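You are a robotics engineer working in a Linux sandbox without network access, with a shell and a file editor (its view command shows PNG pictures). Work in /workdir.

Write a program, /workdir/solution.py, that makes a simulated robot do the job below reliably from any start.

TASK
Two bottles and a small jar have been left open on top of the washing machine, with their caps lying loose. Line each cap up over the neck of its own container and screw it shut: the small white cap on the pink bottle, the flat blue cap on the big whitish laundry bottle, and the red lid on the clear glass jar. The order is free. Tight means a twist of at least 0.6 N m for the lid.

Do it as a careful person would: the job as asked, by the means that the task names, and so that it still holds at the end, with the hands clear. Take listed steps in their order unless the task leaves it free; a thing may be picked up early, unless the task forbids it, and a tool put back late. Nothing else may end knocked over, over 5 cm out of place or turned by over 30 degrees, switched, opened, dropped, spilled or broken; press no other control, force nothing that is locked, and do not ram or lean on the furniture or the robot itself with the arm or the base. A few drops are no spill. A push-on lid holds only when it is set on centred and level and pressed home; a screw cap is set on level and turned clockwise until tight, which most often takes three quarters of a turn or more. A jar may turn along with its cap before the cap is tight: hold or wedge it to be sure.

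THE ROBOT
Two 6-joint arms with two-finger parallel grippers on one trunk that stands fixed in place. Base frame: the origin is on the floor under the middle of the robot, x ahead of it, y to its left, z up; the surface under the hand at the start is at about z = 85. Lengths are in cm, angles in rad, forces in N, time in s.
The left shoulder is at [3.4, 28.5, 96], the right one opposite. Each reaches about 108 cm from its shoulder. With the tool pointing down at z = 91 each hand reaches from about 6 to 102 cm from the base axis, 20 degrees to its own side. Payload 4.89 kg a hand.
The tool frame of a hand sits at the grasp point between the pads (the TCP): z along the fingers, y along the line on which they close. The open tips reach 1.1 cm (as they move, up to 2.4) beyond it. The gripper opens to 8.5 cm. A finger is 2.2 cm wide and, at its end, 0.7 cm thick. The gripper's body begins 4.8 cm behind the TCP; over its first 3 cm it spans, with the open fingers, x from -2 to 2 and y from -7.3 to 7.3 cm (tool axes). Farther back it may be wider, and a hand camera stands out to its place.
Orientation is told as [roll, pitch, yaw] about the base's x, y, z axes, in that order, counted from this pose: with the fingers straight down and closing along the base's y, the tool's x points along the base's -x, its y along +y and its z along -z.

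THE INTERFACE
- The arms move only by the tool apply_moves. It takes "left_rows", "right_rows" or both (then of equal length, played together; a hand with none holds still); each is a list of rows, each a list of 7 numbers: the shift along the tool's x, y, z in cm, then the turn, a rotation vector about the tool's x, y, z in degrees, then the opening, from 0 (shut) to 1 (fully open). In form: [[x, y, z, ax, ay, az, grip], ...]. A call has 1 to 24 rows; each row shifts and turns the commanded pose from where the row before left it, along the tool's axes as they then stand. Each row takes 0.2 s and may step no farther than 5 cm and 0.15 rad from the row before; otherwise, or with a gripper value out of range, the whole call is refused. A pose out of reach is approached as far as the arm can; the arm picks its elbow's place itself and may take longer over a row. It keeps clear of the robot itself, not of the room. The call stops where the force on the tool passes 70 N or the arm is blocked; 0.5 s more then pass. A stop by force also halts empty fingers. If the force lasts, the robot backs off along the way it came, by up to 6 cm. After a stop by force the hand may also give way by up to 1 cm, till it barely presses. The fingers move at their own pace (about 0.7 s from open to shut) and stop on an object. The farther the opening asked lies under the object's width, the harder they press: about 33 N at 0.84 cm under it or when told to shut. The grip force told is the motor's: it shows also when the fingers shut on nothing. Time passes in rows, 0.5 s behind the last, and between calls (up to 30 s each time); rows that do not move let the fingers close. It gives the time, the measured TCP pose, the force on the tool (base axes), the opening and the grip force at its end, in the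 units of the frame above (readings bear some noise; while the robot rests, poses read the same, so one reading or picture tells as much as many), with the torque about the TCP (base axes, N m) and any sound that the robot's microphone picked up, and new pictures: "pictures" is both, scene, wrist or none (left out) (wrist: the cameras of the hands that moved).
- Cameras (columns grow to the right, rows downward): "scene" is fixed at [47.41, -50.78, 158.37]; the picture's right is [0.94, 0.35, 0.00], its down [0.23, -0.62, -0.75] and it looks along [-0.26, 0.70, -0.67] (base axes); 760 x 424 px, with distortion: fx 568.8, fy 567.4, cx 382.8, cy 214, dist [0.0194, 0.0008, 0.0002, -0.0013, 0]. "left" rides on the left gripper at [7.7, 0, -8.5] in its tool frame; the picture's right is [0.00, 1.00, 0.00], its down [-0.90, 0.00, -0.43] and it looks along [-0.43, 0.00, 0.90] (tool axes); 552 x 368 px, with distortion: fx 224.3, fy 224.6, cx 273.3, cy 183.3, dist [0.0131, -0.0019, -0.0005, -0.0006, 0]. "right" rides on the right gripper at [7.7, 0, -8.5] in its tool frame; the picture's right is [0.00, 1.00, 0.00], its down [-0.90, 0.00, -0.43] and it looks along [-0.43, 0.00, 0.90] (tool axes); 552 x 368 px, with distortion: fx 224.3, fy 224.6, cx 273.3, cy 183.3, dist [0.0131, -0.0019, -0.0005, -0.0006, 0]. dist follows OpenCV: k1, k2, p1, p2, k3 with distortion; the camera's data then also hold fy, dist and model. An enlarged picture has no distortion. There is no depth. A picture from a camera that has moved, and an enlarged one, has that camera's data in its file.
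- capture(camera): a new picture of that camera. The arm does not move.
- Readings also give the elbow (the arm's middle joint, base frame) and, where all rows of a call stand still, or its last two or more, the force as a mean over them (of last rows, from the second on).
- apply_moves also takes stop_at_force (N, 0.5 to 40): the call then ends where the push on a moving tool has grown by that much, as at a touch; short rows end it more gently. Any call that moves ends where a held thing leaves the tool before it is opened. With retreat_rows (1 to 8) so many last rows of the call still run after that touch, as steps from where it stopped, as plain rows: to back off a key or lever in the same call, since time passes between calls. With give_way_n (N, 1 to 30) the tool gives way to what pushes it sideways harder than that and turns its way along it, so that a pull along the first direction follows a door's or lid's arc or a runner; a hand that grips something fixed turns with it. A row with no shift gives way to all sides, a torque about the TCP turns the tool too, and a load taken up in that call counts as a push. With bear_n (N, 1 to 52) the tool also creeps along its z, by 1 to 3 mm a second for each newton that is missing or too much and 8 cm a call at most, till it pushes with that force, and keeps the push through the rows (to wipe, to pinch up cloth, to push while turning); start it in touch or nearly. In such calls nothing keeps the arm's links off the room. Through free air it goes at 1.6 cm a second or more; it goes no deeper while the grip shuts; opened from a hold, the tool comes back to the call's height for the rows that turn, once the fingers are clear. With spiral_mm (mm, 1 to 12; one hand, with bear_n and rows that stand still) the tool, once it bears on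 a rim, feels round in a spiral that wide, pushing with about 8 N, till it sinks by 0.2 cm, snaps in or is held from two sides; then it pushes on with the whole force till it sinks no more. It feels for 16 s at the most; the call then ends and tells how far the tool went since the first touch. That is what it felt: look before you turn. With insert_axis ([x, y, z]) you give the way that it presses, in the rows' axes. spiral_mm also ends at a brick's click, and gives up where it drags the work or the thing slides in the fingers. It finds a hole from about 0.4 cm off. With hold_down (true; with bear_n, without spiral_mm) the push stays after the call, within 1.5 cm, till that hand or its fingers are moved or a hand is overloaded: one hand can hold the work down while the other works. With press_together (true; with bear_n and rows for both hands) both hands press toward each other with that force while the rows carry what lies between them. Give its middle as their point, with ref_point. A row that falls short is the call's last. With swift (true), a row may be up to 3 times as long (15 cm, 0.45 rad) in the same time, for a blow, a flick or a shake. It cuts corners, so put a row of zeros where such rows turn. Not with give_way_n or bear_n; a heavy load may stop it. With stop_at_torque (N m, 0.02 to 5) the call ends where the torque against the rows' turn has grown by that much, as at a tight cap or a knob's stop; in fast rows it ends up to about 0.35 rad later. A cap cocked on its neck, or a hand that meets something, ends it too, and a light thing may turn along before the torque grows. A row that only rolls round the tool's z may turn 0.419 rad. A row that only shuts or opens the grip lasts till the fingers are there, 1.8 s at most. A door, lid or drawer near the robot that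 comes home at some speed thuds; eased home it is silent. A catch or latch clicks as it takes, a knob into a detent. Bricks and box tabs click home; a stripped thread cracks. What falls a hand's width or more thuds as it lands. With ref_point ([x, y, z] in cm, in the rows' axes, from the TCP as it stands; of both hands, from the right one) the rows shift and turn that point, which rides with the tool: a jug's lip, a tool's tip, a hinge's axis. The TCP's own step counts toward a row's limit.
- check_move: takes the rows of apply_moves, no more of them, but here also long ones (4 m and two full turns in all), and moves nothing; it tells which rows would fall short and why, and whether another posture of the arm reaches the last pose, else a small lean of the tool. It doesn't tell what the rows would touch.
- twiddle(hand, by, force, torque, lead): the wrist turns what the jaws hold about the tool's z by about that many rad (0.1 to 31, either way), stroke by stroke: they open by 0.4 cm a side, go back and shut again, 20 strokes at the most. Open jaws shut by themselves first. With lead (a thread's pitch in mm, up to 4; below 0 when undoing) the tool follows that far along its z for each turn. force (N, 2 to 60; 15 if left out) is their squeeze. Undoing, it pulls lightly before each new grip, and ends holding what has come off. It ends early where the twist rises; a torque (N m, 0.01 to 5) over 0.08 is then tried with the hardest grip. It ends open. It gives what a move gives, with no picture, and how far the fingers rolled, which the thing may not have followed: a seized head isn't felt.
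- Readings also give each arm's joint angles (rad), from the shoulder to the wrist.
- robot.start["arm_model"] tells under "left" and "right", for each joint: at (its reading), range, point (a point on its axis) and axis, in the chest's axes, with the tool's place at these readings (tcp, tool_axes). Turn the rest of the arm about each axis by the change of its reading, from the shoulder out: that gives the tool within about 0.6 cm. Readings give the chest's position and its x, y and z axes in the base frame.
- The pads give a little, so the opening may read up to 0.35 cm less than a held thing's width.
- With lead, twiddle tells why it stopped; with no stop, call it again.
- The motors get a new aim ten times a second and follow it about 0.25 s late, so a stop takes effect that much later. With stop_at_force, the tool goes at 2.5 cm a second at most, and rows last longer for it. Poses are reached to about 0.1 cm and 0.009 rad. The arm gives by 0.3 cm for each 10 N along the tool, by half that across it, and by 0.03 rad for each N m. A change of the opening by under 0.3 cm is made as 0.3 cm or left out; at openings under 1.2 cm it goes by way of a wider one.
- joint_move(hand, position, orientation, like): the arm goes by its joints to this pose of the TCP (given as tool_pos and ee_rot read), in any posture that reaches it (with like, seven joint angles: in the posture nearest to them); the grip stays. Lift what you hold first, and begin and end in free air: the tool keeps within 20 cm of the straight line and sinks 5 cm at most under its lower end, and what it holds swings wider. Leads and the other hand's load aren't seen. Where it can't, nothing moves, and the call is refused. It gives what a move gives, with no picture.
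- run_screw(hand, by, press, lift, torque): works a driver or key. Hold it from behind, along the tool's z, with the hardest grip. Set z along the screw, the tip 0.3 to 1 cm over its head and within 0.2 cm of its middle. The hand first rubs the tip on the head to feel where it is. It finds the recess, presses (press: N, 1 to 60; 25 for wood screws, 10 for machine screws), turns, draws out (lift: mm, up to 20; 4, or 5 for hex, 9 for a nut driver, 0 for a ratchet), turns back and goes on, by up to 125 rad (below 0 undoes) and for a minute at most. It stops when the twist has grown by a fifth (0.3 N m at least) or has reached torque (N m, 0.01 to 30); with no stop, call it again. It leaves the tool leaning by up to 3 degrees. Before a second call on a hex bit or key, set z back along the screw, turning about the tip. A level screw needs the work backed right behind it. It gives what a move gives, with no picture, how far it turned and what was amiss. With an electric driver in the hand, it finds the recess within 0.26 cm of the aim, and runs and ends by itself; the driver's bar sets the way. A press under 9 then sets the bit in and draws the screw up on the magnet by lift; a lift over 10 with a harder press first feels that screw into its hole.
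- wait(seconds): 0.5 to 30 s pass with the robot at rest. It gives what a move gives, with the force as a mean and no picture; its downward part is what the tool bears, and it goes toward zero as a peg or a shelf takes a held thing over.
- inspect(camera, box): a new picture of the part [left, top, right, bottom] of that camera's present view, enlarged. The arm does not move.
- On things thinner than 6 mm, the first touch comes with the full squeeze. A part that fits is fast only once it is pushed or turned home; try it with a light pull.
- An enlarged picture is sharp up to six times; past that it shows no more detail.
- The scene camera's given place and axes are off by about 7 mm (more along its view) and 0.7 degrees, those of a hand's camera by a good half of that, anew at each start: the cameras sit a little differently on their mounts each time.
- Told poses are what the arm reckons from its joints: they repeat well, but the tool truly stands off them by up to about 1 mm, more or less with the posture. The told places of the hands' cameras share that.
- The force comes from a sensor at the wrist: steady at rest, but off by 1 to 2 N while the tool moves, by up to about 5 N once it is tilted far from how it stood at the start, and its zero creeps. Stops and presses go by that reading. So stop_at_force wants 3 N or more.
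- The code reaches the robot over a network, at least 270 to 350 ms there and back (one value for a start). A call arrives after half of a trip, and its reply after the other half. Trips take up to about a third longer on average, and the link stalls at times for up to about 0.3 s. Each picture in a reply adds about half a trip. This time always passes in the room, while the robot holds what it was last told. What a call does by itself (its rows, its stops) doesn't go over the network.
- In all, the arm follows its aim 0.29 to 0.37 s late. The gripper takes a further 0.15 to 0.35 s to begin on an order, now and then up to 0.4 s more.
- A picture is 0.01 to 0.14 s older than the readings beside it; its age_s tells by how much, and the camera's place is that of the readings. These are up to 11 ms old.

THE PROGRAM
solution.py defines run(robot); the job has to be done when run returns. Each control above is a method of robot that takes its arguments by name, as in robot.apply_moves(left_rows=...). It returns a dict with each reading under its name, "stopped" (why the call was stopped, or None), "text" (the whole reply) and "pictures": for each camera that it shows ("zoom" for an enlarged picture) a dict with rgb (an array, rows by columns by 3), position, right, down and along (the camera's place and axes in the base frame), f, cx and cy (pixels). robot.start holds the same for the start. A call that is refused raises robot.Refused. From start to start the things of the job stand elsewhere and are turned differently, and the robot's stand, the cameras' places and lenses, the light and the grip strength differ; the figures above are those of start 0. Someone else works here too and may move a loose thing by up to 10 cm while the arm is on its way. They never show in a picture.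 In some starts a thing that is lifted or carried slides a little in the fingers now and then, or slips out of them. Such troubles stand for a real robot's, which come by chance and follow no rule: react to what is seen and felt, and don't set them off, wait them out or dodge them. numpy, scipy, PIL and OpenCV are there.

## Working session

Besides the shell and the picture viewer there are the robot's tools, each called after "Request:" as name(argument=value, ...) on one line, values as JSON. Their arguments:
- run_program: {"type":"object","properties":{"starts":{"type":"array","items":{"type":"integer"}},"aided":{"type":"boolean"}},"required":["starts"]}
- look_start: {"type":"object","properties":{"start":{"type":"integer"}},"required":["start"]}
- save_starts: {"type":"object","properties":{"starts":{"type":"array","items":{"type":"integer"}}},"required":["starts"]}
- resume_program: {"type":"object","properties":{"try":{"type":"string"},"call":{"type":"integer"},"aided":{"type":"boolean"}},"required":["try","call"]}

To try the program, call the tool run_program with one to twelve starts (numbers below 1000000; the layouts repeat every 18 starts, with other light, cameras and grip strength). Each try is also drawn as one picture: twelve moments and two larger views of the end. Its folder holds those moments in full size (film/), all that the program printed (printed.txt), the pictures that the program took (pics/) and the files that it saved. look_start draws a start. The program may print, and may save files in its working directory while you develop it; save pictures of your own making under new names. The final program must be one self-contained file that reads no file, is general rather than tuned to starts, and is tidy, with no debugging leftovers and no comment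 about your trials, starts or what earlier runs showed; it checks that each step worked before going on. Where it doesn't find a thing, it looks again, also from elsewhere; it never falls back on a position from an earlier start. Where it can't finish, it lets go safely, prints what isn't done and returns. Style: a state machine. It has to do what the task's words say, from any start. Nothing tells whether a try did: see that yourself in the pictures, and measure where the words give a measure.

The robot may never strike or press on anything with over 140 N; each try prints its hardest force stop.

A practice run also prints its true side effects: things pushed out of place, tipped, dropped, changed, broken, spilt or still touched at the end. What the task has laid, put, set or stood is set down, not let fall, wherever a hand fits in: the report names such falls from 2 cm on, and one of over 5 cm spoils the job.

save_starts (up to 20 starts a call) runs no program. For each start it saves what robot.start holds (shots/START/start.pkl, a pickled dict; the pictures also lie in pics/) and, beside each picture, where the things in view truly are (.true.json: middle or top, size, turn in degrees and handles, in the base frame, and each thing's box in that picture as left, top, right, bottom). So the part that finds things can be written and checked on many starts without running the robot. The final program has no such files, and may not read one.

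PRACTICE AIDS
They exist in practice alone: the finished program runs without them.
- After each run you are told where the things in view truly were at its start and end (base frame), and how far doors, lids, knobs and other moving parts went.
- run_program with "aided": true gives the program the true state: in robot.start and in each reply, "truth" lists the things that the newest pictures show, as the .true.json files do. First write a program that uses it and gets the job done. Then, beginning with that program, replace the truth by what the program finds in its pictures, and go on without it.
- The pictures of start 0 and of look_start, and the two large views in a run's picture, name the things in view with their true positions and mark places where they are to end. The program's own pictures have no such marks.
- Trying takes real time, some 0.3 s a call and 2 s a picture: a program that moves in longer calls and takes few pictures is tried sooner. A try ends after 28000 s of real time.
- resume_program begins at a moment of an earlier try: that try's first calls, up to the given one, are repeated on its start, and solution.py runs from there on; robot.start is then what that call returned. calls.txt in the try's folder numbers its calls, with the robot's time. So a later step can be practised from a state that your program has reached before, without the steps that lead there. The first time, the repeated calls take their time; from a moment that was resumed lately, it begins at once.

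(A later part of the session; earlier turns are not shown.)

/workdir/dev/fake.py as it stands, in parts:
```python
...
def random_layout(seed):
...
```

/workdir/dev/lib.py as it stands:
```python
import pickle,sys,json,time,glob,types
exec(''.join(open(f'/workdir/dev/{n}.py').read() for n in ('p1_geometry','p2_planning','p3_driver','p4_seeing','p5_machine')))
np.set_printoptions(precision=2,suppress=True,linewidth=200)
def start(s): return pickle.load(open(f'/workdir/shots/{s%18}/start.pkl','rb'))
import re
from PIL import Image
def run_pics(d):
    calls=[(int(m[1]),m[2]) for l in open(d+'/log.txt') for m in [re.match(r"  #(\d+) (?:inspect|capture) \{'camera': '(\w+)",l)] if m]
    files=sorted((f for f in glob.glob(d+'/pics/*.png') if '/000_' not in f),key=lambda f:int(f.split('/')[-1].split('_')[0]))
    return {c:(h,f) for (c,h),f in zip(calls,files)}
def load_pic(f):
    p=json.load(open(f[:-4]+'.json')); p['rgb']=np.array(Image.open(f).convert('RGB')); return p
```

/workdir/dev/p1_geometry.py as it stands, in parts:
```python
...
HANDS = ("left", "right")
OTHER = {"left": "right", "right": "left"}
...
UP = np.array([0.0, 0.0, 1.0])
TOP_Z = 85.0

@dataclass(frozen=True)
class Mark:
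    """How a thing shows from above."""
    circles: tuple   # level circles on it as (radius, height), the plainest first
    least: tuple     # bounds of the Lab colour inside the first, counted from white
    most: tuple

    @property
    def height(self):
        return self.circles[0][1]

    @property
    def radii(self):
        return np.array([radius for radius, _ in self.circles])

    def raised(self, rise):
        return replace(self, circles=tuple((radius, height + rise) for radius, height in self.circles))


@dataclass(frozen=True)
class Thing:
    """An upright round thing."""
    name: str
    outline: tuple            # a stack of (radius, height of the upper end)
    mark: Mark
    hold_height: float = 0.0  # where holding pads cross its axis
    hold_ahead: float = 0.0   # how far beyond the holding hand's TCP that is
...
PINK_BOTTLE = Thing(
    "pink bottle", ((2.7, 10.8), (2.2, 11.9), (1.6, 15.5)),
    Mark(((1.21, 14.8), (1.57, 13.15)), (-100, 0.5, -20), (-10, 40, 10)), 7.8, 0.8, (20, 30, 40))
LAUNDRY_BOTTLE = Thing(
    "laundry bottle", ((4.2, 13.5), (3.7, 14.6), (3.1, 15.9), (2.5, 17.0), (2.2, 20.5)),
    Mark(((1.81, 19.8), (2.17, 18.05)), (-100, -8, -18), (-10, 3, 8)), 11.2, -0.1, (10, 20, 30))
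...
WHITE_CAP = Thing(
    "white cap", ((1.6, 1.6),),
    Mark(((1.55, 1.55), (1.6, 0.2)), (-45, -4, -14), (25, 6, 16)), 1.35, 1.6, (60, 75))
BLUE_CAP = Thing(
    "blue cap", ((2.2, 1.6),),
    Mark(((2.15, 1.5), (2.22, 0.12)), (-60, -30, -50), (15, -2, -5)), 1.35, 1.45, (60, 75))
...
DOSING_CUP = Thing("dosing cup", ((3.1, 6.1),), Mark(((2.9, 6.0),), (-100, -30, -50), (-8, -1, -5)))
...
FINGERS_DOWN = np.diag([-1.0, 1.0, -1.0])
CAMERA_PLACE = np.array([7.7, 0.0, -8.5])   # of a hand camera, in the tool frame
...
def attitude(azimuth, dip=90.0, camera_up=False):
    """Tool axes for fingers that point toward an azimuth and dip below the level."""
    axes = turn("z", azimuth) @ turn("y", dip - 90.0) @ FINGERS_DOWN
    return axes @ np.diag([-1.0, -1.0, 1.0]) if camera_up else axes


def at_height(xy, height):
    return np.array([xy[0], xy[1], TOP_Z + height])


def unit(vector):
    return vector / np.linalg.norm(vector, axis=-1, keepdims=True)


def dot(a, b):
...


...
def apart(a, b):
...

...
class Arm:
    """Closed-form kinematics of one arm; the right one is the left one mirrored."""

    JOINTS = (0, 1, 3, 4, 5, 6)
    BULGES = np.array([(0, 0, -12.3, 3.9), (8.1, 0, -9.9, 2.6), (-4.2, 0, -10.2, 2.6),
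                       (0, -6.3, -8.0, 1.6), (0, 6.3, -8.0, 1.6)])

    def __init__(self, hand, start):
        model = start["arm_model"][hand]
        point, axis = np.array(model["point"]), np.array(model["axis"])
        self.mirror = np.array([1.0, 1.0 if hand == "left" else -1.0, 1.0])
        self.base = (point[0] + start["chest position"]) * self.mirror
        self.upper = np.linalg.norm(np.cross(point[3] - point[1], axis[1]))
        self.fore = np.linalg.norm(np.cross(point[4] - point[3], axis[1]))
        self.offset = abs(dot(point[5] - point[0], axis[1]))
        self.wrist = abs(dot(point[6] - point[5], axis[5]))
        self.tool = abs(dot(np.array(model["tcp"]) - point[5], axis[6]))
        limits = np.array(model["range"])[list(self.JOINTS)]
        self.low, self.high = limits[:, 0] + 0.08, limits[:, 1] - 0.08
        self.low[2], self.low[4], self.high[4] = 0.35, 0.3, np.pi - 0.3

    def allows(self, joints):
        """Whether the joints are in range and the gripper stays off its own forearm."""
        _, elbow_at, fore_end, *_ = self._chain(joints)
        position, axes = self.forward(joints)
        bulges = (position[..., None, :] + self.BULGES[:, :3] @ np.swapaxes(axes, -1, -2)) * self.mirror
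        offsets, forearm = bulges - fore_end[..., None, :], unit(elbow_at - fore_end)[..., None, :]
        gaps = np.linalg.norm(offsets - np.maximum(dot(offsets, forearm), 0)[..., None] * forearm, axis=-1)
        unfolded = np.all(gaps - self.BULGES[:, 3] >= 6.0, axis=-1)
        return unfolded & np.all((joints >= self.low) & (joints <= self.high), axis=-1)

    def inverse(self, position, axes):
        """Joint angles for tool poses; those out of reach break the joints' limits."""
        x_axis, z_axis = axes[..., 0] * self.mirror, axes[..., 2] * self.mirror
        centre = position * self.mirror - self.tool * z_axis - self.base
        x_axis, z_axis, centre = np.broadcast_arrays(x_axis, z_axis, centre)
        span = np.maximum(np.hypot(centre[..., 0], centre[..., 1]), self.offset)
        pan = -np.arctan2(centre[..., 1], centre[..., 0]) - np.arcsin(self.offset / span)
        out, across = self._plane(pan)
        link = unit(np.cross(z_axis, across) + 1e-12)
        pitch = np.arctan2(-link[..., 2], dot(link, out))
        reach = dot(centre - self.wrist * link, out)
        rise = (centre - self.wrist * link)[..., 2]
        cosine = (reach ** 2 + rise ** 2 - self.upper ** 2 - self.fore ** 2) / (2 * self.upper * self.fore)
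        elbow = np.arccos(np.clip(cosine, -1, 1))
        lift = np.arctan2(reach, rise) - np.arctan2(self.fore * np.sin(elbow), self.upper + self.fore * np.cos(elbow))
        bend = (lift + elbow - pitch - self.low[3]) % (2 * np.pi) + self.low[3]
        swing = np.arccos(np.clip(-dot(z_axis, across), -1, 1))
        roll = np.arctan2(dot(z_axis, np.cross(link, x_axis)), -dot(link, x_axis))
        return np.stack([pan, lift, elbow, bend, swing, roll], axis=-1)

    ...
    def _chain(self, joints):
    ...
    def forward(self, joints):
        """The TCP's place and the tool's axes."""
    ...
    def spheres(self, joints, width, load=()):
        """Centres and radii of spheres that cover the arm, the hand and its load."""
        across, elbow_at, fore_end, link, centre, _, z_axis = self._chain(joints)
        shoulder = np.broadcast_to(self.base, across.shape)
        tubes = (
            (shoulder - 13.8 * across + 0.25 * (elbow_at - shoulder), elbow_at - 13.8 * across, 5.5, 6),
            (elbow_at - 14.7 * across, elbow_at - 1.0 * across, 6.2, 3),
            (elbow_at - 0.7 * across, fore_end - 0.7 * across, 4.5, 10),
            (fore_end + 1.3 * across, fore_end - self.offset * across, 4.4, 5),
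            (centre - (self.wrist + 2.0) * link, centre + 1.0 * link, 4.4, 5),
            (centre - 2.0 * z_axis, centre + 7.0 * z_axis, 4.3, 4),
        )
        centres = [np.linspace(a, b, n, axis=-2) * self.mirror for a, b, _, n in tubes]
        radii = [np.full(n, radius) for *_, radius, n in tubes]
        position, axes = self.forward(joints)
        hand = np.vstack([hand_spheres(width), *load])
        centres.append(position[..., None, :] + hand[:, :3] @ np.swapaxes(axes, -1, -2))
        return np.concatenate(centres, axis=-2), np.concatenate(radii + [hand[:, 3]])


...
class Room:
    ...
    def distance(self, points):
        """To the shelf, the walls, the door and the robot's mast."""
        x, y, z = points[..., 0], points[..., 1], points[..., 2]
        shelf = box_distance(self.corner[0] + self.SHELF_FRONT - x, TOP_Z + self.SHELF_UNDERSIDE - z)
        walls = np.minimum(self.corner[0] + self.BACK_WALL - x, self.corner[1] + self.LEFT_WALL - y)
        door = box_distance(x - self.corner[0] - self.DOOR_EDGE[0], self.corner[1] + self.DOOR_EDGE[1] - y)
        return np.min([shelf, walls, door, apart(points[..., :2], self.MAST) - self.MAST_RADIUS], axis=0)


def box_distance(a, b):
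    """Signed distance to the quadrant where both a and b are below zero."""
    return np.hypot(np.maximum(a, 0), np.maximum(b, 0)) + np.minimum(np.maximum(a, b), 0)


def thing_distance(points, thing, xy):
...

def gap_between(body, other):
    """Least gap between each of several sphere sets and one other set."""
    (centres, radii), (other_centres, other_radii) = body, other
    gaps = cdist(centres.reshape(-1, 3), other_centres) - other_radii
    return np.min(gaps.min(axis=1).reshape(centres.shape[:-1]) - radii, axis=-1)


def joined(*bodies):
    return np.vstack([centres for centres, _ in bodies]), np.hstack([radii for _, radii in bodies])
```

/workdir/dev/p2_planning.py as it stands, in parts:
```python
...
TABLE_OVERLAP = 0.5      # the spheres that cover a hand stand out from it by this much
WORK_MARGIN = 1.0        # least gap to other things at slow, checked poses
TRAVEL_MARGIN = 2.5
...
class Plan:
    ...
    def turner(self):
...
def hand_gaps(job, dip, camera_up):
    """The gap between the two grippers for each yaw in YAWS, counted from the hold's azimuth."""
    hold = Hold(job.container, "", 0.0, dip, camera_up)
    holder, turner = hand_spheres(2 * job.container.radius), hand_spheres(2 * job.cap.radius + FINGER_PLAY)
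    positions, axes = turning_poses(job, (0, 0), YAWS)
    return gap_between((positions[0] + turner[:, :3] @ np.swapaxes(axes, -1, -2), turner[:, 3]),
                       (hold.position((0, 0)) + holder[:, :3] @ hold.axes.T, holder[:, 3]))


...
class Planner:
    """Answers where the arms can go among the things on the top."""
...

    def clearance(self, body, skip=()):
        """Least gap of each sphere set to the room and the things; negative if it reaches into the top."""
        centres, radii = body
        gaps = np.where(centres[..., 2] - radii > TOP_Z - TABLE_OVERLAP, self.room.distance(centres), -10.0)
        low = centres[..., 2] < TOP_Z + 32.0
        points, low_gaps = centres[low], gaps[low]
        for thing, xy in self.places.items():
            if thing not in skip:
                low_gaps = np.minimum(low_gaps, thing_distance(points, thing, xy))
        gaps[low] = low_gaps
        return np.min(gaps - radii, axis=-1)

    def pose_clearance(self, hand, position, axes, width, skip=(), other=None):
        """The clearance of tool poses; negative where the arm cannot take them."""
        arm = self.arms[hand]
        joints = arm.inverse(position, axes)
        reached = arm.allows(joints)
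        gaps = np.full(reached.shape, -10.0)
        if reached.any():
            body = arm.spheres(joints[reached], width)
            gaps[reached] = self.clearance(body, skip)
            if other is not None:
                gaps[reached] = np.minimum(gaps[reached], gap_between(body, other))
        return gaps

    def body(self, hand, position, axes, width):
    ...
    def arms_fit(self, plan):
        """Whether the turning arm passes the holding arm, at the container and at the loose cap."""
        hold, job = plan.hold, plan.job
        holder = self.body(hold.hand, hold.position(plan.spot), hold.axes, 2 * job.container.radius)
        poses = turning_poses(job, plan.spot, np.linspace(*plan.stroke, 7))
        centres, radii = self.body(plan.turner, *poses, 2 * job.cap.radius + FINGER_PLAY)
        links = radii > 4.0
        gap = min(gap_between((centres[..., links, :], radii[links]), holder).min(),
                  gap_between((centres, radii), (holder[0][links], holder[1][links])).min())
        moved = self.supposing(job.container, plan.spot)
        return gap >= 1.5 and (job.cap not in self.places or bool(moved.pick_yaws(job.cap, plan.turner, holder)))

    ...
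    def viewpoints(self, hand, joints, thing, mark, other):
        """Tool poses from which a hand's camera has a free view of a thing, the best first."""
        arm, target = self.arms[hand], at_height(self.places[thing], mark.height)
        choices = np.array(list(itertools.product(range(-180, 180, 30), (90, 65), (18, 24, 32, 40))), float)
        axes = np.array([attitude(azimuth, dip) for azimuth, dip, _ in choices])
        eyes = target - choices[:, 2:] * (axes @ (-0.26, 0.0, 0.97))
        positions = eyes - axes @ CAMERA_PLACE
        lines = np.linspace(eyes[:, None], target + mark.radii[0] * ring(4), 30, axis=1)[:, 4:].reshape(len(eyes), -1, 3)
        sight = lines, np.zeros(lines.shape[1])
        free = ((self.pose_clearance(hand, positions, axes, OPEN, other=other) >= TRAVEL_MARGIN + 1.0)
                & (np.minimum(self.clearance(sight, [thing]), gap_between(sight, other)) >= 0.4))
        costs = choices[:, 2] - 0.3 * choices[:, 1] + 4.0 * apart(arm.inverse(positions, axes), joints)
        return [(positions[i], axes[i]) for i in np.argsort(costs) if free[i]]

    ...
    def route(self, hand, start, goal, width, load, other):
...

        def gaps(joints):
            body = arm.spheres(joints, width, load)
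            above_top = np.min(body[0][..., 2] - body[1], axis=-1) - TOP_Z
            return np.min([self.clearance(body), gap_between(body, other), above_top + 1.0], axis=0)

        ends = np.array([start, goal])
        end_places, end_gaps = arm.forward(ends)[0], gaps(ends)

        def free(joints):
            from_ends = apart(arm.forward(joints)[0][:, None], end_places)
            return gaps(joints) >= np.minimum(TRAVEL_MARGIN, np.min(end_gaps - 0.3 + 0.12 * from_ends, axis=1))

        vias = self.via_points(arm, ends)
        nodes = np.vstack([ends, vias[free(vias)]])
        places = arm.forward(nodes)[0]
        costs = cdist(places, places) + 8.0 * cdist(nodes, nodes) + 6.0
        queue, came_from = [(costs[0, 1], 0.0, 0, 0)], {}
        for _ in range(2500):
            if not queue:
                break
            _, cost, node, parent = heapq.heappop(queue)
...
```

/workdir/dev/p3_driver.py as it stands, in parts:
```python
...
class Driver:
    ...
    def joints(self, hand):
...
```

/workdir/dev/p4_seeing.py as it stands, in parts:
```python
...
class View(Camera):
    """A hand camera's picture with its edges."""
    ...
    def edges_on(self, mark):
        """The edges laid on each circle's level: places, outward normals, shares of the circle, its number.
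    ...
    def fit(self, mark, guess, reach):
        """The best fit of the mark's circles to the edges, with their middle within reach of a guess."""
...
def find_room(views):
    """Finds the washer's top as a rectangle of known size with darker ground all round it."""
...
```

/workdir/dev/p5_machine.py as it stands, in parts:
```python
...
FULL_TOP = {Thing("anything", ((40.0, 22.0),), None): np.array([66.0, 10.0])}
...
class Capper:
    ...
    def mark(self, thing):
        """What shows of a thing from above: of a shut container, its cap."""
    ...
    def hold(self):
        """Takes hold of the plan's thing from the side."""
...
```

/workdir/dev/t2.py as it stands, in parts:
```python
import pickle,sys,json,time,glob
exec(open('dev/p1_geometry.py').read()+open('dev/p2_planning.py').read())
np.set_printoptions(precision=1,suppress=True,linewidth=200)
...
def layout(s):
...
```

```bash
cd /workdir; cp -r dev old_dev_v1; python3 - <<'EOF'
p='dev/p1_geometry.py'; s=open(p).read()
a=s.index('    BULGES = np.array'); b=s.index('    def __init__(self, hand, start)')
s=s[:a]+'''    BULGES = np.array([(0, 0, -12.3, 3.9), (8.1, 0, -9.9, 2.6), (-4.2, 0, -10.2, 2.6),
                       (0, -6.3, -8.0, 2.9), (0, 6.3, -8.0, 2.9), (0, -4.5, 0, 1.5), (0, 4.5, 0, 1.5)])
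    UPPER_ARM_OFFSET = 13.8

'''+s[b:]
a=s.index('    def allows(self, joints)'); b=s.index('    def inverse(self')
s=s[:a]+'''    def allows(self, joints):
        """Whether the joints are in range and the gripper stays off its own arm."""
        across, elbow_at, fore_end, *_ = self._chain(joints)
        position, axes = self.forward(joints)
        bulges = (position[..., None, :] + self.BULGES[:, :3] @ np.swapaxes(axes, -1, -2)) * self.mirror
        allowed = np.all((joints >= self.low) & (joints <= self.high), axis=-1)
        inward = self.UPPER_ARM_OFFSET * across
        for end, other_end, least in ((fore_end, elbow_at, 6.0), (elbow_at - inward, self.base - inward, 10.0)):
            offsets, way = bulges - end[..., None, :], unit(other_end - end)[..., None, :]
            gaps = apart(offsets, np.maximum(dot(offsets, way), 0)[..., None] * way) - self.BULGES[:, 3]
            allowed &= np.all(gaps >= least, axis=-1)
        return allowed

'''+s[b:]
s=s.replace('''        shoulder = np.broadcast_to(self.base, across.shape)
        tubes = (
            (shoulder - 13.8 * across + 0.25 * (elbow_at - shoulder), elbow_at - 13.8 * across, 5.5, 6),''','''        inward = self.UPPER_ARM_OFFSET * across
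        tubes = (
            (0.75 * self.base + 0.25 * elbow_at - inward, elbow_at - inward, 5.5, 6),''')
a=s.index('@dataclass\nclass Room'); b=s.index('def box_distance')
s=s[:a]+'''@dataclass
class Room:
    """The fixed surroundings, measured from the washer top's front right corner."""
    corner: np.ndarray
    doubt: float = 0.0   # how far off the corner may be

    SIZE = (54.5, 59.5)
    SHELF_FRONT, SHELF_UNDERSIDE = 33.8, 42.0
    BACK_WALL, LEFT_WALL = 55.5, 74.0   # up to the plug and to the towels
    DOOR = (-51.0, 40.0)                # the open door stands behind and to the left of this
    MAST, MAST_RADIUS = (-11.0, 0.0), 4.5

    def on_top(self, xy, border):
        inside = np.asarray(xy) - self.corner
        return np.all((inside >= border) & (inside <= np.array(self.SIZE) - border), axis=-1)

    def distance(self, points):
        """To the shelf, the walls, the door and the robot's mast."""
        x, y = points[..., 0] - self.corner[0], points[..., 1] - self.corner[1]
        shelf = box_distance(self.SHELF_FRONT - x - self.doubt, TOP_Z + self.SHELF_UNDERSIDE - points[..., 2])
        door = box_distance(x - self.DOOR[0], self.DOOR[1] - y)
        walls = np.minimum(np.minimum(self.BACK_WALL - x, self.LEFT_WALL - y), door) - self.doubt
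        return np.minimum(np.minimum(shelf, walls), apart(points[..., :2], self.MAST) - self.MAST_RADIUS)


'''+s[b:]
a=s.index('def gap_between'); b=s.index('def joined')
s=s[:a]+'''def gaps_to(body, other):
    """The gap from each sphere of a body, in any number of poses, to another body."""
    (centres, radii), (other_centres, other_radii) = body, other
    gaps = cdist(centres.reshape(-1, 3), other_centres) - other_radii
    return gaps.min(axis=1).reshape(centres.shape[:-1]) - radii


def arm_gaps(body, other):
    """The same between two arms, whose links the robot keeps farther apart than their hands."""
    return gaps_to(*((centres, radii + 1.3 * (radii > 4.0)) for centres, radii in (body, other)))


'''+s[b:]
open(p,'w').write(s)

p='dev/p2_planning.py'; s=open(p).read()
s=s.replace('''    return gap_between((positions[0] + turner[:, :3] @ np.swapaxes(axes, -1, -2), turner[:, 3]),
                       (hold.position((0, 0)) + holder[:, :3] @ hold.axes.T, holder[:, 3]))''','''    return gaps_to((positions[0] + turner[:, :3] @ np.swapaxes(axes, -1, -2), turner[:, 3]),
                   (hold.position((0, 0)) + holder[:, :3] @ hold.axes.T, holder[:, 3])).min(axis=-1)''')
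a=s.index('    def clearance(self'); b=s.index('    def pose_clearance')
s=s[:a]+'''    def gaps(self, body, skip=(), other=None):
        """The gap from each sphere to the room, the things and the other arm; negative inside the top."""
        centres, radii = body
        gaps = np.where(centres[..., 2] - radii > TOP_Z - TABLE_OVERLAP, self.room.distance(centres), -10.0)
        low = centres[..., 2] < TOP_Z + 32.0
        points, low_gaps = centres[low], gaps[low]
        for thing, xy in self.places.items():
            if thing not in skip:
                low_gaps = np.minimum(low_gaps, thing_distance(points, thing, xy))
        gaps[low] = low_gaps
        return np.minimum(gaps - radii, arm_gaps(body, other)) if other else gaps - radii

'''+s[b:]
s=s.replace('''            body = arm.spheres(joints[reached], width)
            gaps[reached] = self.clearance(body, skip)
            if other is not None:
                gaps[reached] = np.minimum(gaps[reached], gap_between(body, other))
''','''            gaps[reached] = self.gaps(arm.spheres(joints[reached], width), skip, other).min(axis=-1)
''')
s=s.replace('''        gap = min(gap_between((centres[..., links, :], radii[links]), holder).min(),
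                  gap_between((centres, radii), (holder[0][links], holder[1][links])).min())''','''        gap = min(arm_gaps((centres[..., links, :], radii[links]), holder).min(),
                  arm_gaps((centres, radii), (holder[0][links], holder[1][links])).min())''').replace("return gap >= 1.5 and","return gap >= WORK_MARGIN and")
s=s.replace("(np.minimum(self.clearance(sight, [thing]), gap_between(sight, other)) >= 0.4))","(self.gaps(sight, [thing], other).min(axis=-1) >= 0.4))")
a=s.index('        def gaps(joints):'); b=s.index('        vias = self.via_points')
s=s[:a]+'''        def spheres_and_gaps(joints):
            centres, radii = body = arm.spheres(joints, width, load)
            return centres, np.minimum(self.gaps(body, other=other), centres[..., 2] - radii - TOP_Z + 1.0)

        ends = np.array([start, goal])
        end_centres, end_gaps = spheres_and_gaps(ends)

        def free(joints):
            """Keeps the travel margin, which tapers off toward an end that lies in close quarters."""
            centres, gaps = spheres_and_gaps(joints)
            tapered = np.min(end_gaps - 0.3 + 0.15 * apart(centres[:, None], end_centres), axis=1)
            return np.all(gaps >= np.minimum(tapered, TRAVEL_MARGIN), axis=-1)

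'''+s[b:]
open(p,'w').write(s)
EOF
cat > v/look.py <<'EOF'
exec(open('dev/lib.py').read())
exec('NM='+open('dev/t2.py').read().split('NM=')[1].split("if __name__")[0])
st=start(0); A={h:Arm(h,st) for h in HANDS}
print([ (s,layout(s)[1].tolist()) for s in range(18)])
P=Planner(A,Room(np.array([28.5,-18]),5.0),FULL_TOP)
for s in range(18):
    q=start(s); print([ (np.round(q[h+'_tool_pos']).tolist(),P.pose_clearance(h,np.array([q[h+'_tool_pos']]),FINGERS_DOWN[None],8.5).round(1)) for h in HANDS])
R=[]
for x in range(20,50,4):
  for y in range(24,46,4):
    for z in (112,118,124,130):
      for az in (-90,-45,0,45,90):
        for dip in (90,70):
          g=P.pose_clearance('left',np.array([[x,y,z]],float),attitude(az,dip)[None],8.5)[0]
          if g>1.5: R.append((round(g,1),x,y,z,az,dip))
print(len(R),sorted(R,key=lambda r:-r[2]-r[0])[:30])
EOF
python3 v/look.py
```

```text
[(0, [26.0, -18.0]), (1, [26.0, -18.0]), (2, [26.0, -18.0]), (3, [26.0, -23.0]), (4, [26.0, -23.0]), (5, [26.0, -18.0]), (6, [26.0, -18.0]), (7, [26.0, -23.0]), (8, [26.0, -23.0]), (9, [26.0, -18.0]), (10, [26.0, -18.0]), (11, [26.0, -18.0]), (12, [31.0, -13.0]), (13, [26.0, -18.0]), (14, [26.0, -13.0]), (15, [26.0, -13.0]), (16, [26.0, -18.0]), (17, [26.0, -18.0])]
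[([42.0, 21.0, 128.0], array([2.5])), ([38.0, -6.0, 127.0], array([13.3]))]
[([54.0, 34.0, 121.0], array([-2.4])), ([38.0, -7.0, 128.0], array([13.4]))]
[([50.0, 26.0, 122.0], array([2.])), ([46.0, -10.0, 121.0], array([5.3]))]
[([51.0, 36.0, 120.0], array([-1.9])), ([45.0, -14.0, 121.0], array([6.2]))]
[([52.0, 34.0, 123.0], array([-1.])), ([37.0, -10.0, 124.0], array([14.2]))]
[([40.0, 25.0, 128.0], array([2.8])), ([38.0, -8.0, 125.0], array([13.6]))]
[([41.0, 23.0, 129.0], array([2.6])), ([38.0, -8.0, 122.0], array([13.6]))]
[([47.0, 31.0, 125.0], array([1.9])), ([38.0, -7.0, 128.0], array([13.5]))]
[([52.0, 21.0, 120.0], array([-0.2])), ([51.0, -23.0, 122.0], array([0.5]))]
[([45.0, 34.0, 124.0], array([-0.5])), ([47.0, -8.0, 118.0], array([4.9]))]
[([49.0, 28.0, 120.0], array([2.8])), ([52.0, -21.0, 118.0], array([-0.5]))]
[([49.0, 27.0, 119.0], array([2.5])), ([45.0, -15.0, 124.0], array([6.6]))]
[([45.0, 47.0, 121.0], array([-9.])), ([39.0, -2.0, 127.0], array([12.8]))]
[([53.0, 20.0, 120.0], array([-0.9])), ([36.0, -14.0, 127.0], array([15.4]))]
[([48.0, 36.0, 119.0], array([-2.2])), ([38.0, -6.0, 124.0], array([13.3]))]
[([46.0, 32.0, 118.0], array([1.])), ([38.0, -10.0, 123.0], array([14.1]))]
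[([41.0, 24.0, 129.0], array([2.7])), ([36.0, -13.0, 126.0], array([15.2]))]
[([51.0, 22.0, 119.0], array([0.2])), ([45.0, -13.0, 122.0], array([6.2]))]
224 [(np.float64(3.4), 20, 40, 130, 0, 90), (np.float64(3.4), 20, 40, 130, 45, 90), (np.float64(3.4), 20, 40, 130, 90, 90), (np.float64(3.1), 24, 40, 130, 0, 70), (np.float64(3.0), 20, 40, 130, -45, 90), (np.float64(1.5), 28, 40, 130, 0, 70), (np.float64(3.9), 20, 36, 130, -45, 70), (np.float64(3.8), 24, 36, 130, -45, 70), (np.float64(3.7), 48, 36, 112, 90, 70), (np.float64(3.6), 44, 36, 112, 90, 70), (np.float64(3.6), 44, 36, 118, 90, 70), (np.float64(3.6), 44, 36, 124, 90, 70), (np.float64(3.6), 44, 36, 130, 90, 70), (np.float64(3.5), 40, 36, 124, 90, 70), (np.float64(3.5), 40, 36, 130, 90, 70), (np.float64(2.9), 20, 36, 124, -45, 70), (np.float64(2.8), 24, 36, 124, -45, 70), (np.float64(2.4), 40, 36, 118, 90, 70), (np.float64(2.3), 28, 36, 130, -45, 70), (np.float64(2.2), 44, 36, 130, 45, 70), (np.float64(2.2), 48, 36, 112, 45, 70), (np.float64(2.2), 48, 36, 118, 45, 70), (np.float64(2.2), 48, 36, 124, 45, 70), (np.float64(2.2), 48, 36, 130, 45, 70), (np.float64(2.1), 40, 36, 112, 90, 70), (np.float64(2.0), 20, 36, 118, -45, 70), (np.float64(2.0), 36, 36, 130, 90, 70), (np.float64(1.9), 24, 36, 118, -45, 70), (np.float64(1.9), 48, 36, 118, 90, 70), (np.float64(1.7), 48, 36, 124, 90, 70)]
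```

```bash
cd /workdir; python3 - <<'EOF'
p='dev/p1_geometry.py'; s=open(p).read()
s=s.replace('''        """Whether the joints are in range and the gripper stays off its own arm."""
        across, elbow_at, fore_end, *_ = self._chain(joints)''','''        """Whether the joints are in range, the wrist is well out from the shoulder and the gripper off the arm."""
        across, elbow_at, fore_end, _, centre, *_ = self._chain(joints)''')
s=s.replace('''        inward = self.UPPER_ARM_OFFSET * across
        for end,''','''        allowed &= dot(centre - self.base, np.cross(across, UP)) >= 6.0
        inward = self.UPPER_ARM_OFFSET * across
        for end,''')
s=s.replace('''    doubt: float = 0.0   # how far off the corner may be
''','').replace(' - x - self.doubt',' - x').replace('door) - self.doubt','door)')
open(p,'w').write(s)
p='dev/p2_planning.py'; s=open(p).read()
s=s.replace('''            return np.all(gaps >= np.minimum(tapered, TRAVEL_MARGIN), axis=-1)''','''            reached = arm.allows(joints) | (cdist(joints, ends).min(axis=1) < 0.2)
            return reached & np.all(gaps >= np.minimum(tapered, TRAVEL_MARGIN), axis=-1)''')
open(p,'w').write(s)
EOF
cat > v/a.py <<'EOF'
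exec(open('dev/lib.py').read())
exec('NM='+open('dev/t2.py').read().split('NM=')[1].split("if __name__")[0])
for s in range(18):
    st=start(s); P=st['pictures']; V=[View(h,{**P[h],'rgb':P[h]['rgb'][:211]},np.zeros(6)) for h in HANDS]; S=View('scene',P['scene'],np.zeros(6))
    c=layout(s)[1]
    print(s,c,find_room(V).corner-c,find_room([S]).corner-c,find_room(V+[S]).corner-c)
EOF
python3 v/a.py
```

```text
0 [ 26. -18.] [-0.5   0.25] [-5.25 -3.5 ] [-0.75  0.25]
1 [ 26. -18.] [-0.75  0.75] [0.75 1.25] [-0.25  1.  ]
2 [ 26. -18.] [-10.75  -0.25] [ 1.75 -1.  ] [ 1.75 -0.25]
3 [ 26. -23.] [-10.75  -0.25] [0. 2.] [ 0.   -0.25]
4 [ 26. -23.] [-0.75  0.5 ] [0.5  0.75] [-0.25  0.5 ]
5 [ 26. -18.] [-0.25  0.  ] [0.   1.25] [0.   0.25]
6 [ 26. -18.] [-0.25 -0.25] [0.5 0. ] [ 0.   -0.25]
7 [ 26. -23.] [-0.75  0.75] [-0.5 -1. ] [-0.5   0.75]
8 [ 26. -23.] [-9.25  0.5 ] [ 0. -2.] [0.  0.5]
9 [ 26. -18.] [-0.25  0.5 ] [11.25  0.5 ] [0.25 0.75]
10 [ 26. -18.] [-10.25   0.  ] [0.   1.75] [0. 1.]
11 [ 26. -18.] [ 0.5  -0.25] [2.25 0.25] [2.25 0.  ]
12 [ 31. -13.] [-0.25  0.  ] [1.25 0.5 ] [-0.5   0.25]
13 [ 26. -18.] [0. 0.] [ 0.  -0.5] [ 0.   -0.25]
14 [ 26. -13.] [-0.25 -0.25] [-0.25 -7.5 ] [-0.25 -0.25]
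15 [ 26. -13.] [-0.25  0.  ] [-0.75  0.75] [-0.75  0.75]
16 [ 26. -18.] [0.   0.25] [ 1.25 -0.25] [0.25 0.  ]
17 [ 26. -18.] [-10.5   0. ] [-0.5  0.5] [-0.5  0. ]
```

```bash
cd /workdir; python3 - <<'EOF'
p='dev/p1_geometry.py'; s=open(p).read()
s=s.replace('''    corner: np.ndarray

''','''    corner: np.ndarray
    doubt: float = 0.0   # how far off the corner may be

''').replace('self.SHELF_FRONT - x,','self.SHELF_FRONT - x - self.doubt,').replace('self.LEFT_WALL - y), door)','self.LEFT_WALL - y), door) - self.doubt')
open(p,'w').write(s)
EOF
cat > v/look.py <<'EOF'
exec(open('dev/lib.py').read())
st=start(0); A={h:Arm(h,st) for h in HANDS}
P=Planner(A,Room(np.array([28.5,-18]),5.0),FULL_TOP)
for h in HANDS:
  R=[]; m=A[h].mirror
  for x in range(20,50,4):
   for y in range(20,54,4):
    for z in (112,118,124,130):
      for az in (-90,-60,-30,0,30,60,90):
        for dip in (90,75,60):
          p=np.array([x,y,z])*m; a=attitude(az*m[1],dip); g=P.pose_clearance(h,p[None],a[None],8.5)[0]
          if g>2.5:
              c,r=P.body(h,p,a,8.5); f=c[:,0]>20
              R.append((round(float((c[f,1]*m[1]-r[f]).min(initial=99)),1),round(float(g),1),x,y,z,az,dip,round(float((c[:,0]+r).max()),1),A[h].inverse(p,a).round(1).tolist()))
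  print(h,len(R),*sorted(R,key=lambda r:-r[0]+.3*r[7])[:14],sep='\n')
EOF
python3 v/look.py
```

```text
left
273
(33.6, 2.6, 28, 40, 130, -30, 75, 31.8, [-1.0, -0.8, 1.6, 0.8, 1.3, -1.5])
(32.5, 3.7, 24, 36, 130, -60, 75, 30.4, [-1.1, -0.8, 1.5, 0.6, 1.3, -2.1])
(30.1, 2.9, 32, 36, 130, -30, 60, 35.6, [-1.0, -0.8, 1.7, 0.8, 1.0, -1.6])
(28.4, 3.3, 28, 32, 130, -60, 60, 33.9, [-1.0, -0.8, 1.6, 0.5, 1.1, -2.1])
(22.6, 2.6, 36, 28, 130, -60, 90, 43.0, [0.0, -0.3, 1.4, 1.1, 1.6, -1.0])
(24.0, 3.1, 44, 32, 130, 30, 75, 47.8, [-0.0, -0.3, 1.5, 1.4, 1.7, 0.5])
(23.6, 2.5, 40, 36, 124, 90, 75, 47.6, [-0.0, -0.3, 1.6, 1.3, 1.8, 1.5])
(23.6, 2.5, 40, 36, 130, 90, 75, 47.6, [-0.0, -0.3, 1.4, 1.1, 1.8, 1.5])
(22.3, 2.6, 36, 28, 130, -90, 90, 43.6, [0.0, -0.3, 1.4, 1.1, 1.6, -1.6])
(21.0, 2.6, 36, 28, 130, -30, 90, 41.4, [0.0, -0.3, 1.4, 1.1, 1.6, -0.5])
(21.0, 2.6, 36, 28, 130, 30, 90, 41.4, [0.0, -0.3, 1.4, 1.1, 1.6, 0.5])
(22.6, 2.6, 40, 28, 118, -60, 90, 47.0, [0.0, -0.3, 1.8, 1.4, 1.6, -1.0])
(22.6, 3.6, 40, 28, 124, -60, 90, 47.0, [0.0, -0.3, 1.6, 1.3, 1.6, -1.0])
(22.6, 3.6, 40, 28, 130, -60, 90, 47.0, [0.0, -0.3, 1.4, 1.1, 1.6, -1.0])
right
4973
(47.7, 6.7, 20, 52, 112, -30, 90, 25.4, [-1.5, -1.0, 2.1, 1.1, 1.6, -2.0])
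(47.7, 7.6, 20, 52, 118, -30, 90, 25.4, [-1.5, -0.9, 1.9, 1.0, 1.6, -2.0])
(47.7, 8.9, 20, 52, 124, -30, 90, 25.4, [-1.5, -0.8, 1.8, 0.9, 1.6, -2.0])
(47.7, 10.7, 20, 52, 130, -30, 90, 25.4, [-1.5, -0.7, 1.6, 0.8, 1.6, -2.0])
(49.5, 13.5, 24, 52, 112, -90, 60, 31.6, [-1.4, -0.6, 2.0, 0.9, 1.5, -3.0])
(49.5, 14.5, 24, 52, 118, -90, 60, 31.6, [-1.4, -0.5, 1.8, 0.8, 1.5, -3.0])
(49.5, 16.2, 24, 52, 124, -90, 60, 31.6, [-1.4, -0.5, 1.6, 0.6, 1.5, -3.0])
(49.5, 18.7, 24, 52, 130, -90, 60, 31.6, [-1.4, -0.4, 1.4, 0.5, 1.5, -3.0])
(47.3, 6.7, 20, 52, 112, 60, 90, 27.0, [-1.5, -1.0, 2.1, 1.1, 1.6, -0.5])
(47.3, 7.6, 20, 52, 118, 60, 90, 27.0, [-1.5, -0.9, 1.9, 1.0, 1.6, -0.5])
(47.3, 8.9, 20, 52, 124, 60, 90, 27.0, [-1.5, -0.8, 1.8, 0.9, 1.6, -0.5])
(47.3, 10.7, 20, 52, 130, 60, 90, 27.0, [-1.5, -0.7, 1.6, 0.8, 1.6, -0.5])
(49.8, 15.1, 28, 52, 112, -90, 60, 35.6, [-1.2, -0.5, 1.9, 1.0, 1.4, -2.8])
(49.8, 16.1, 28, 52, 118, -90, 60, 35.6, [-1.2, -0.5, 1.8, 0.8, 1.4, -2.8])
```

```bash
cd /workdir; cat > v/look.py <<'EOF'
exec(open('dev/lib.py').read())
exec('NM='+open('dev/t2.py').read().split('NM=')[1].split("if __name__")[0])
exec('def random_layout'+open('dev/fake.py').read().split('def random_layout')[1].split("if __name__")[0])
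st=start(0); A={h:Arm(h,st) for h in HANDS}
P=Planner(A,Room(np.array([28.5,-18]),5.0),FULL_TOP)
PARK={'left':((38,28,128),-60,85),'right':((30,-36,120),35,70)}
PB={h:P.body(h,np.array(p,float),attitude(az,d),8.5) for h,(p,az,d) in PARK.items()}
print([P.pose_clearance(h,np.array([p],float),attitude(az,d)[None],8.5) for h,(p,az,d) in PARK.items()])
L=[layout(s)[0] for s in range(18)]+[random_layout(s)[0] for s in range(18,90)]
rng=np.random.default_rng(0)
for l in L[18:]:
    t=list(l)[1+rng.integers(3)]
    q=rng.uniform([28,-22],[72,42])
    if all(apart(q,l[o])>o.radius+t.radius+1 for o in l if o!=t): l[t]=q
T=[(i,t) for i,l in enumerate(L) for t in l]; pts=np.array([at_height(L[i][t],t.mark.height) for i,t in T])
CAM=np.array([[0,1,0],[-.9,0,-.43],[-.43,0,.9]]).T
def seen(h,p,a):
    eye=p+a@CAMERA_PLACE; loc=(pts-eye)@(a@CAM); uv=(loc[:,:2]/np.maximum(loc[:,2:],1e-3)*224+[273,183])/[552,368]; d=apart(pts,eye)
    ok=(uv[:,0]>.07)&(uv[:,0]<.93)&(uv[:,1]>.05)&(uv[:,1]<.54)&(d<66)&(eye[2]-pts[:,2]>.6*d)
    lines=np.linspace(eye,pts,40,axis=1)
    ok&=gaps_to((lines[:,::2],np.zeros(20)),PB[OTHER[h]]).min(1)>1
    own=P.body(h,p,a,8.5); k=own[1]>4.35; ok&=gaps_to((lines[:,6::2],np.zeros(17)),(own[0][k],own[1][k])).min(1)>1
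    for o in (LAUNDRY_BOTTLE,PINK_BOTTLE,DOSING_CUP):
        xy=np.array([L[i][o] for i,t in T]); g=thing_distance(lines,o,(xy[:,:1],xy[:,1:])).min(1)
        ok&=(g>.6*R)|np.array([t==o for i,t in T])
    return ok,unit(pts-eye)
R=np.array([t.mark.radii[0] for i,t in T])
C=[]
for h,(p,az,d) in PARK.items(): C.append(((h,p,az,d),)+seen(h,np.array(p,float),attitude(az,d)))
while len(C)<900:
    h=HANDS[len(C)%2]; p=(int(2*rng.integers(13,26)),int(2*rng.integers(-15,20)),int(2*rng.integers(58,66))); az=int(10*rng.integers(-12,13)); d=int(5*rng.integers(12,19))
    if P.pose_clearance(h,np.array([p],float),attitude(az,d)[None],8.5,other=PB[OTHER[h]])[0]>2.8 and abs(A[h].inverse(np.array(p,float),attitude(az,d))[0]-.3)<.8: C.append(((h,p,az,d),)+seen(h,np.array(p,float),attitude(az,d)))
def score(S):
    n=sum(C[i][1].astype(int) for i in S); pairs=np.zeros(len(T))
    for i,j in itertools.combinations(S,2): pairs+=C[i][1]&C[j][1]&(dot(C[i][2],C[j][2])<np.cos(np.radians(17)))
    return (np.mean(n>0)+2*np.mean(pairs>0)+.5*np.mean(pairs>2),np.mean(n>0).round(3),np.mean(pairs>0).round(3),np.mean(pairs>2).round(3))
S=[0,1]; print(score(S))
for h in ('left','left','right','right','right','left','right','left'):
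    S.append(max((i for i in range(len(C)) if C[i][0][0]==h and i not in S),key=lambda i:score(S+[i])[0]))
    if len(S)==6:
        for _ in range(2):
            for k in range(2,6): S[k]=max((i for i in range(len(C)) if C[i][0][0]==C[S[k]][0][0]),key=lambda i:score(S[:k]+[i]+S[k+1:])[0])
for k in range(len(S)): print(C[S[k]][0],C[S[k]][1].mean().round(2),score(S[:k+1]))
EOF
time python3 v/look.py
```

```text
[array([2.04]), array([-1.38])]
(np.float64(0.7523809523809524), np.float64(0.584), np.float64(0.084), np.float64(0.0))
('left', (38, 28, 128), -60, 85) 0.45 (np.float64(0.44761904761904764), np.float64(0.448), np.float64(0.0), np.float64(0.0))
('right', (30, -36, 120), 35, 70) 0.22 (np.float64(0.7523809523809524), np.float64(0.584), np.float64(0.084), np.float64(0.0))
('left', (42, -2, 130), 40, 70) 0.76 (np.float64(1.8126984126984127), np.float64(0.954), np.float64(0.416), np.float64(0.054))
('left', (42, 6, 128), -100, 85) 0.73 (np.float64(2.830952380952381), np.float64(0.987), np.float64(0.859), np.float64(0.252))
('right', (42, -20, 130), 120, 85) 0.6 (np.float64(3.173809523809524), np.float64(0.989), np.float64(0.929), np.float64(0.656))
('right', (34, 16, 130), 40, 60) 0.48 (np.float64(3.3674603174603175), np.float64(1.0), np.float64(0.976), np.float64(0.83))
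('right', (46, 16, 118), 110, 70) 0.35 (np.float64(3.43968253968254), np.float64(1.0), np.float64(0.997), np.float64(0.892))
('left', (50, 10, 130), 0, 70) 0.56 (np.float64(3.469047619047619), np.float64(1.0), np.float64(0.998), np.float64(0.944))
('right', (36, -16, 118), 80, 70) 0.46 (np.float64(3.4825396825396826), np.float64(1.0), np.float64(1.0), np.float64(0.965))
('left', (46, 20, 122), -100, 75) 0.65 (np.float64(3.4936507936507937), np.float64(1.0), np.float64(1.0), np.float64(0.987))
real	0m34.250s
user	0m30.534s
sys	0m3.016s
```

```bash
cd /workdir; cat > v/a.py <<'EOF'
exec(open('dev/lib.py').read())
st=start(0); A={h:Arm(h,st) for h in HANDS}
P=Planner(A,Room(np.array([28.5,-18]),5.0),FULL_TOP)
for h,p,az,d in (('left',(40,28,128),-60,85),('left',(40,26,128),-60,85),('right',(36,-30,122),35,70),('right',(38,-34,122),35,70),('right',(40,-36,122),50,70),('right',(36,-36,120),60,75)):
    print(h,p,P.pose_clearance(h,np.array([p],float),attitude(az,d)[None],8.5),A[h].inverse(np.array(p,float),attitude(az,d)))
M=run_pics('runs/011_start1')
for c,m,g in ((86,BLUE_CAP.mark.raised(21.8),(49.3,-5.2)),(127,BLUE_CAP.mark,(39,30.4)),(135,BLUE_CAP.mark.raised(21.86),(49.5,-5)),(456,WHITE_CAP.mark,(41.7,10.2)),(465,WHITE_CAP.mark.raised(16.8),(47.1,29.1))):
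    h,f=M[c]; p=load_pic(f); v=View(h,p,np.zeros(6)); s=v.fit(m,np.array(g),1.2)
    pl,n,sh,num=v.edges_on(m); r=apart(pl,s.xy); k=(num==0)&(dot(unit(pl-s.xy),n)>.94)
    H,e=np.histogram(r[k]/s.scale,np.arange(.7,1.08,.02)*m.radii[0],weights=sh[k]); print(c,f,p['rgb'][200,276],p['rgb'][280,276],v.white,s.scale.round(3),dict(zip(e.round(2).tolist(),H.round(2).tolist())))
EOF
python3 v/a.py
```

```text
left (40, 28, 128) [2.46] [-0.04 -0.32  1.49  1.21  1.49 -1.08]
left (40, 26, 128) [3.5] [ 0.02 -0.31  1.48  1.22  1.5  -1.02]
right (36, -30, 122) [10.32] [-0.28 -0.67  1.9   1.45  1.3  -0.86]
right (38, -34, 122) [7.47] [-0.43 -0.64  1.88  1.42  1.27 -1.01]
right (40, -36, 122) [8.45] [-0.5  -0.54  1.81  1.34  1.23 -1.36]
right (36, -36, 120) [7.18] [-0.5  -0.6   1.85  1.26  1.31 -1.55]
86 runs/011_start1/pics/102_zoom.png [217 255 254] [126 145 149] [99.25 -1.46  0.49] 0.97 {1.5: 0.0, 1.55: 0.0, 1.59: 0.0, 1.63: 0.0, 1.68: 0.0, 1.72: 0.01, 1.76: 0.02, 1.81: 0.01, 1.85: 0.01, 1.89: 0.04, 1.94: 0.02, 1.98: 0.02, 2.02: 0.15, 2.06: 0.08, 2.11: 0.37, 2.15: 0.47, 2.19: 0.09, 2.24: 0.02, 2.28: 0.01}
127 runs/011_start1/pics/151_zoom.png [ 71  96 107] [255 255 255] [99.69 -0.16  0.21] 0.964 {1.5: 0.03, 1.55: 0.03, 1.59: 0.02, 1.63: 0.02, 1.68: 0.03, 1.72: 0.02, 1.76: 0.03, 1.81: 0.06, 1.85: 0.01, 1.89: 0.04, 1.94: 0.87, 1.98: 0.05, 2.02: 0.0, 2.06: 0.03, 2.11: 0.34, 2.15: 0.63, 2.19: 0.04, 2.24: 0.04, 2.28: 0.04}
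135 runs/011_start1/pics/160_zoom.png [58 77 84] [18 53 72] [98.67 -2.05  7.37] 0.983 {1.5: 0.01, 1.55: 0.06, 1.59: 0.03, 1.63: 0.18, 1.68: 0.16, 1.72: 0.12, 1.76: 0.12, 1.81: 0.27, 1.85: 0.12, 1.89: 0.18, 1.94: 0.12, 1.98: 0.12, 2.02: 0.12, 2.06: 0.12, 2.11: 0.18, 2.15: 0.16, 2.19: 0.08, 2.24: 0.05, 2.28: 0.04}
456 runs/011_start1/pics/502_zoom.png [107  97  81] [230 212 183] [84.97  1.41 16.31] 1.034 {1.08: 0.02, 1.12: 0.04, 1.15: 0.01, 1.18: 0.03, 1.21: 0.05, 1.24: 0.05, 1.27: 0.0, 1.3: 0.04, 1.33: 0.69, 1.36: 0.21, 1.4: 0.0, 1.43: 0.03, 1.46: 0.01, 1.49: 0.07, 1.52: 0.53, 1.55: 0.32, 1.58: 0.09, 1.61: 0.07, 1.64: 0.03}
465 runs/011_start1/pics/512_zoom.png [94 85 73] [133 125 113] [86.27  1.79 16.66] 1.002 {1.08: 0.0, 1.12: 0.02, 1.15: 0.0, 1.18: 0.0, 1.21: 0.07, 1.24: 0.06, 1.27: 0.07, 1.3: 0.15, 1.33: 0.1, 1.36: 0.05, 1.4: 0.04, 1.43: 0.17, 1.46: 0.15, 1.49: 0.23, 1.52: 0.22, 1.55: 0.33, 1.58: 0.05, 1.61: 0.07, 1.64: 0.07}
```

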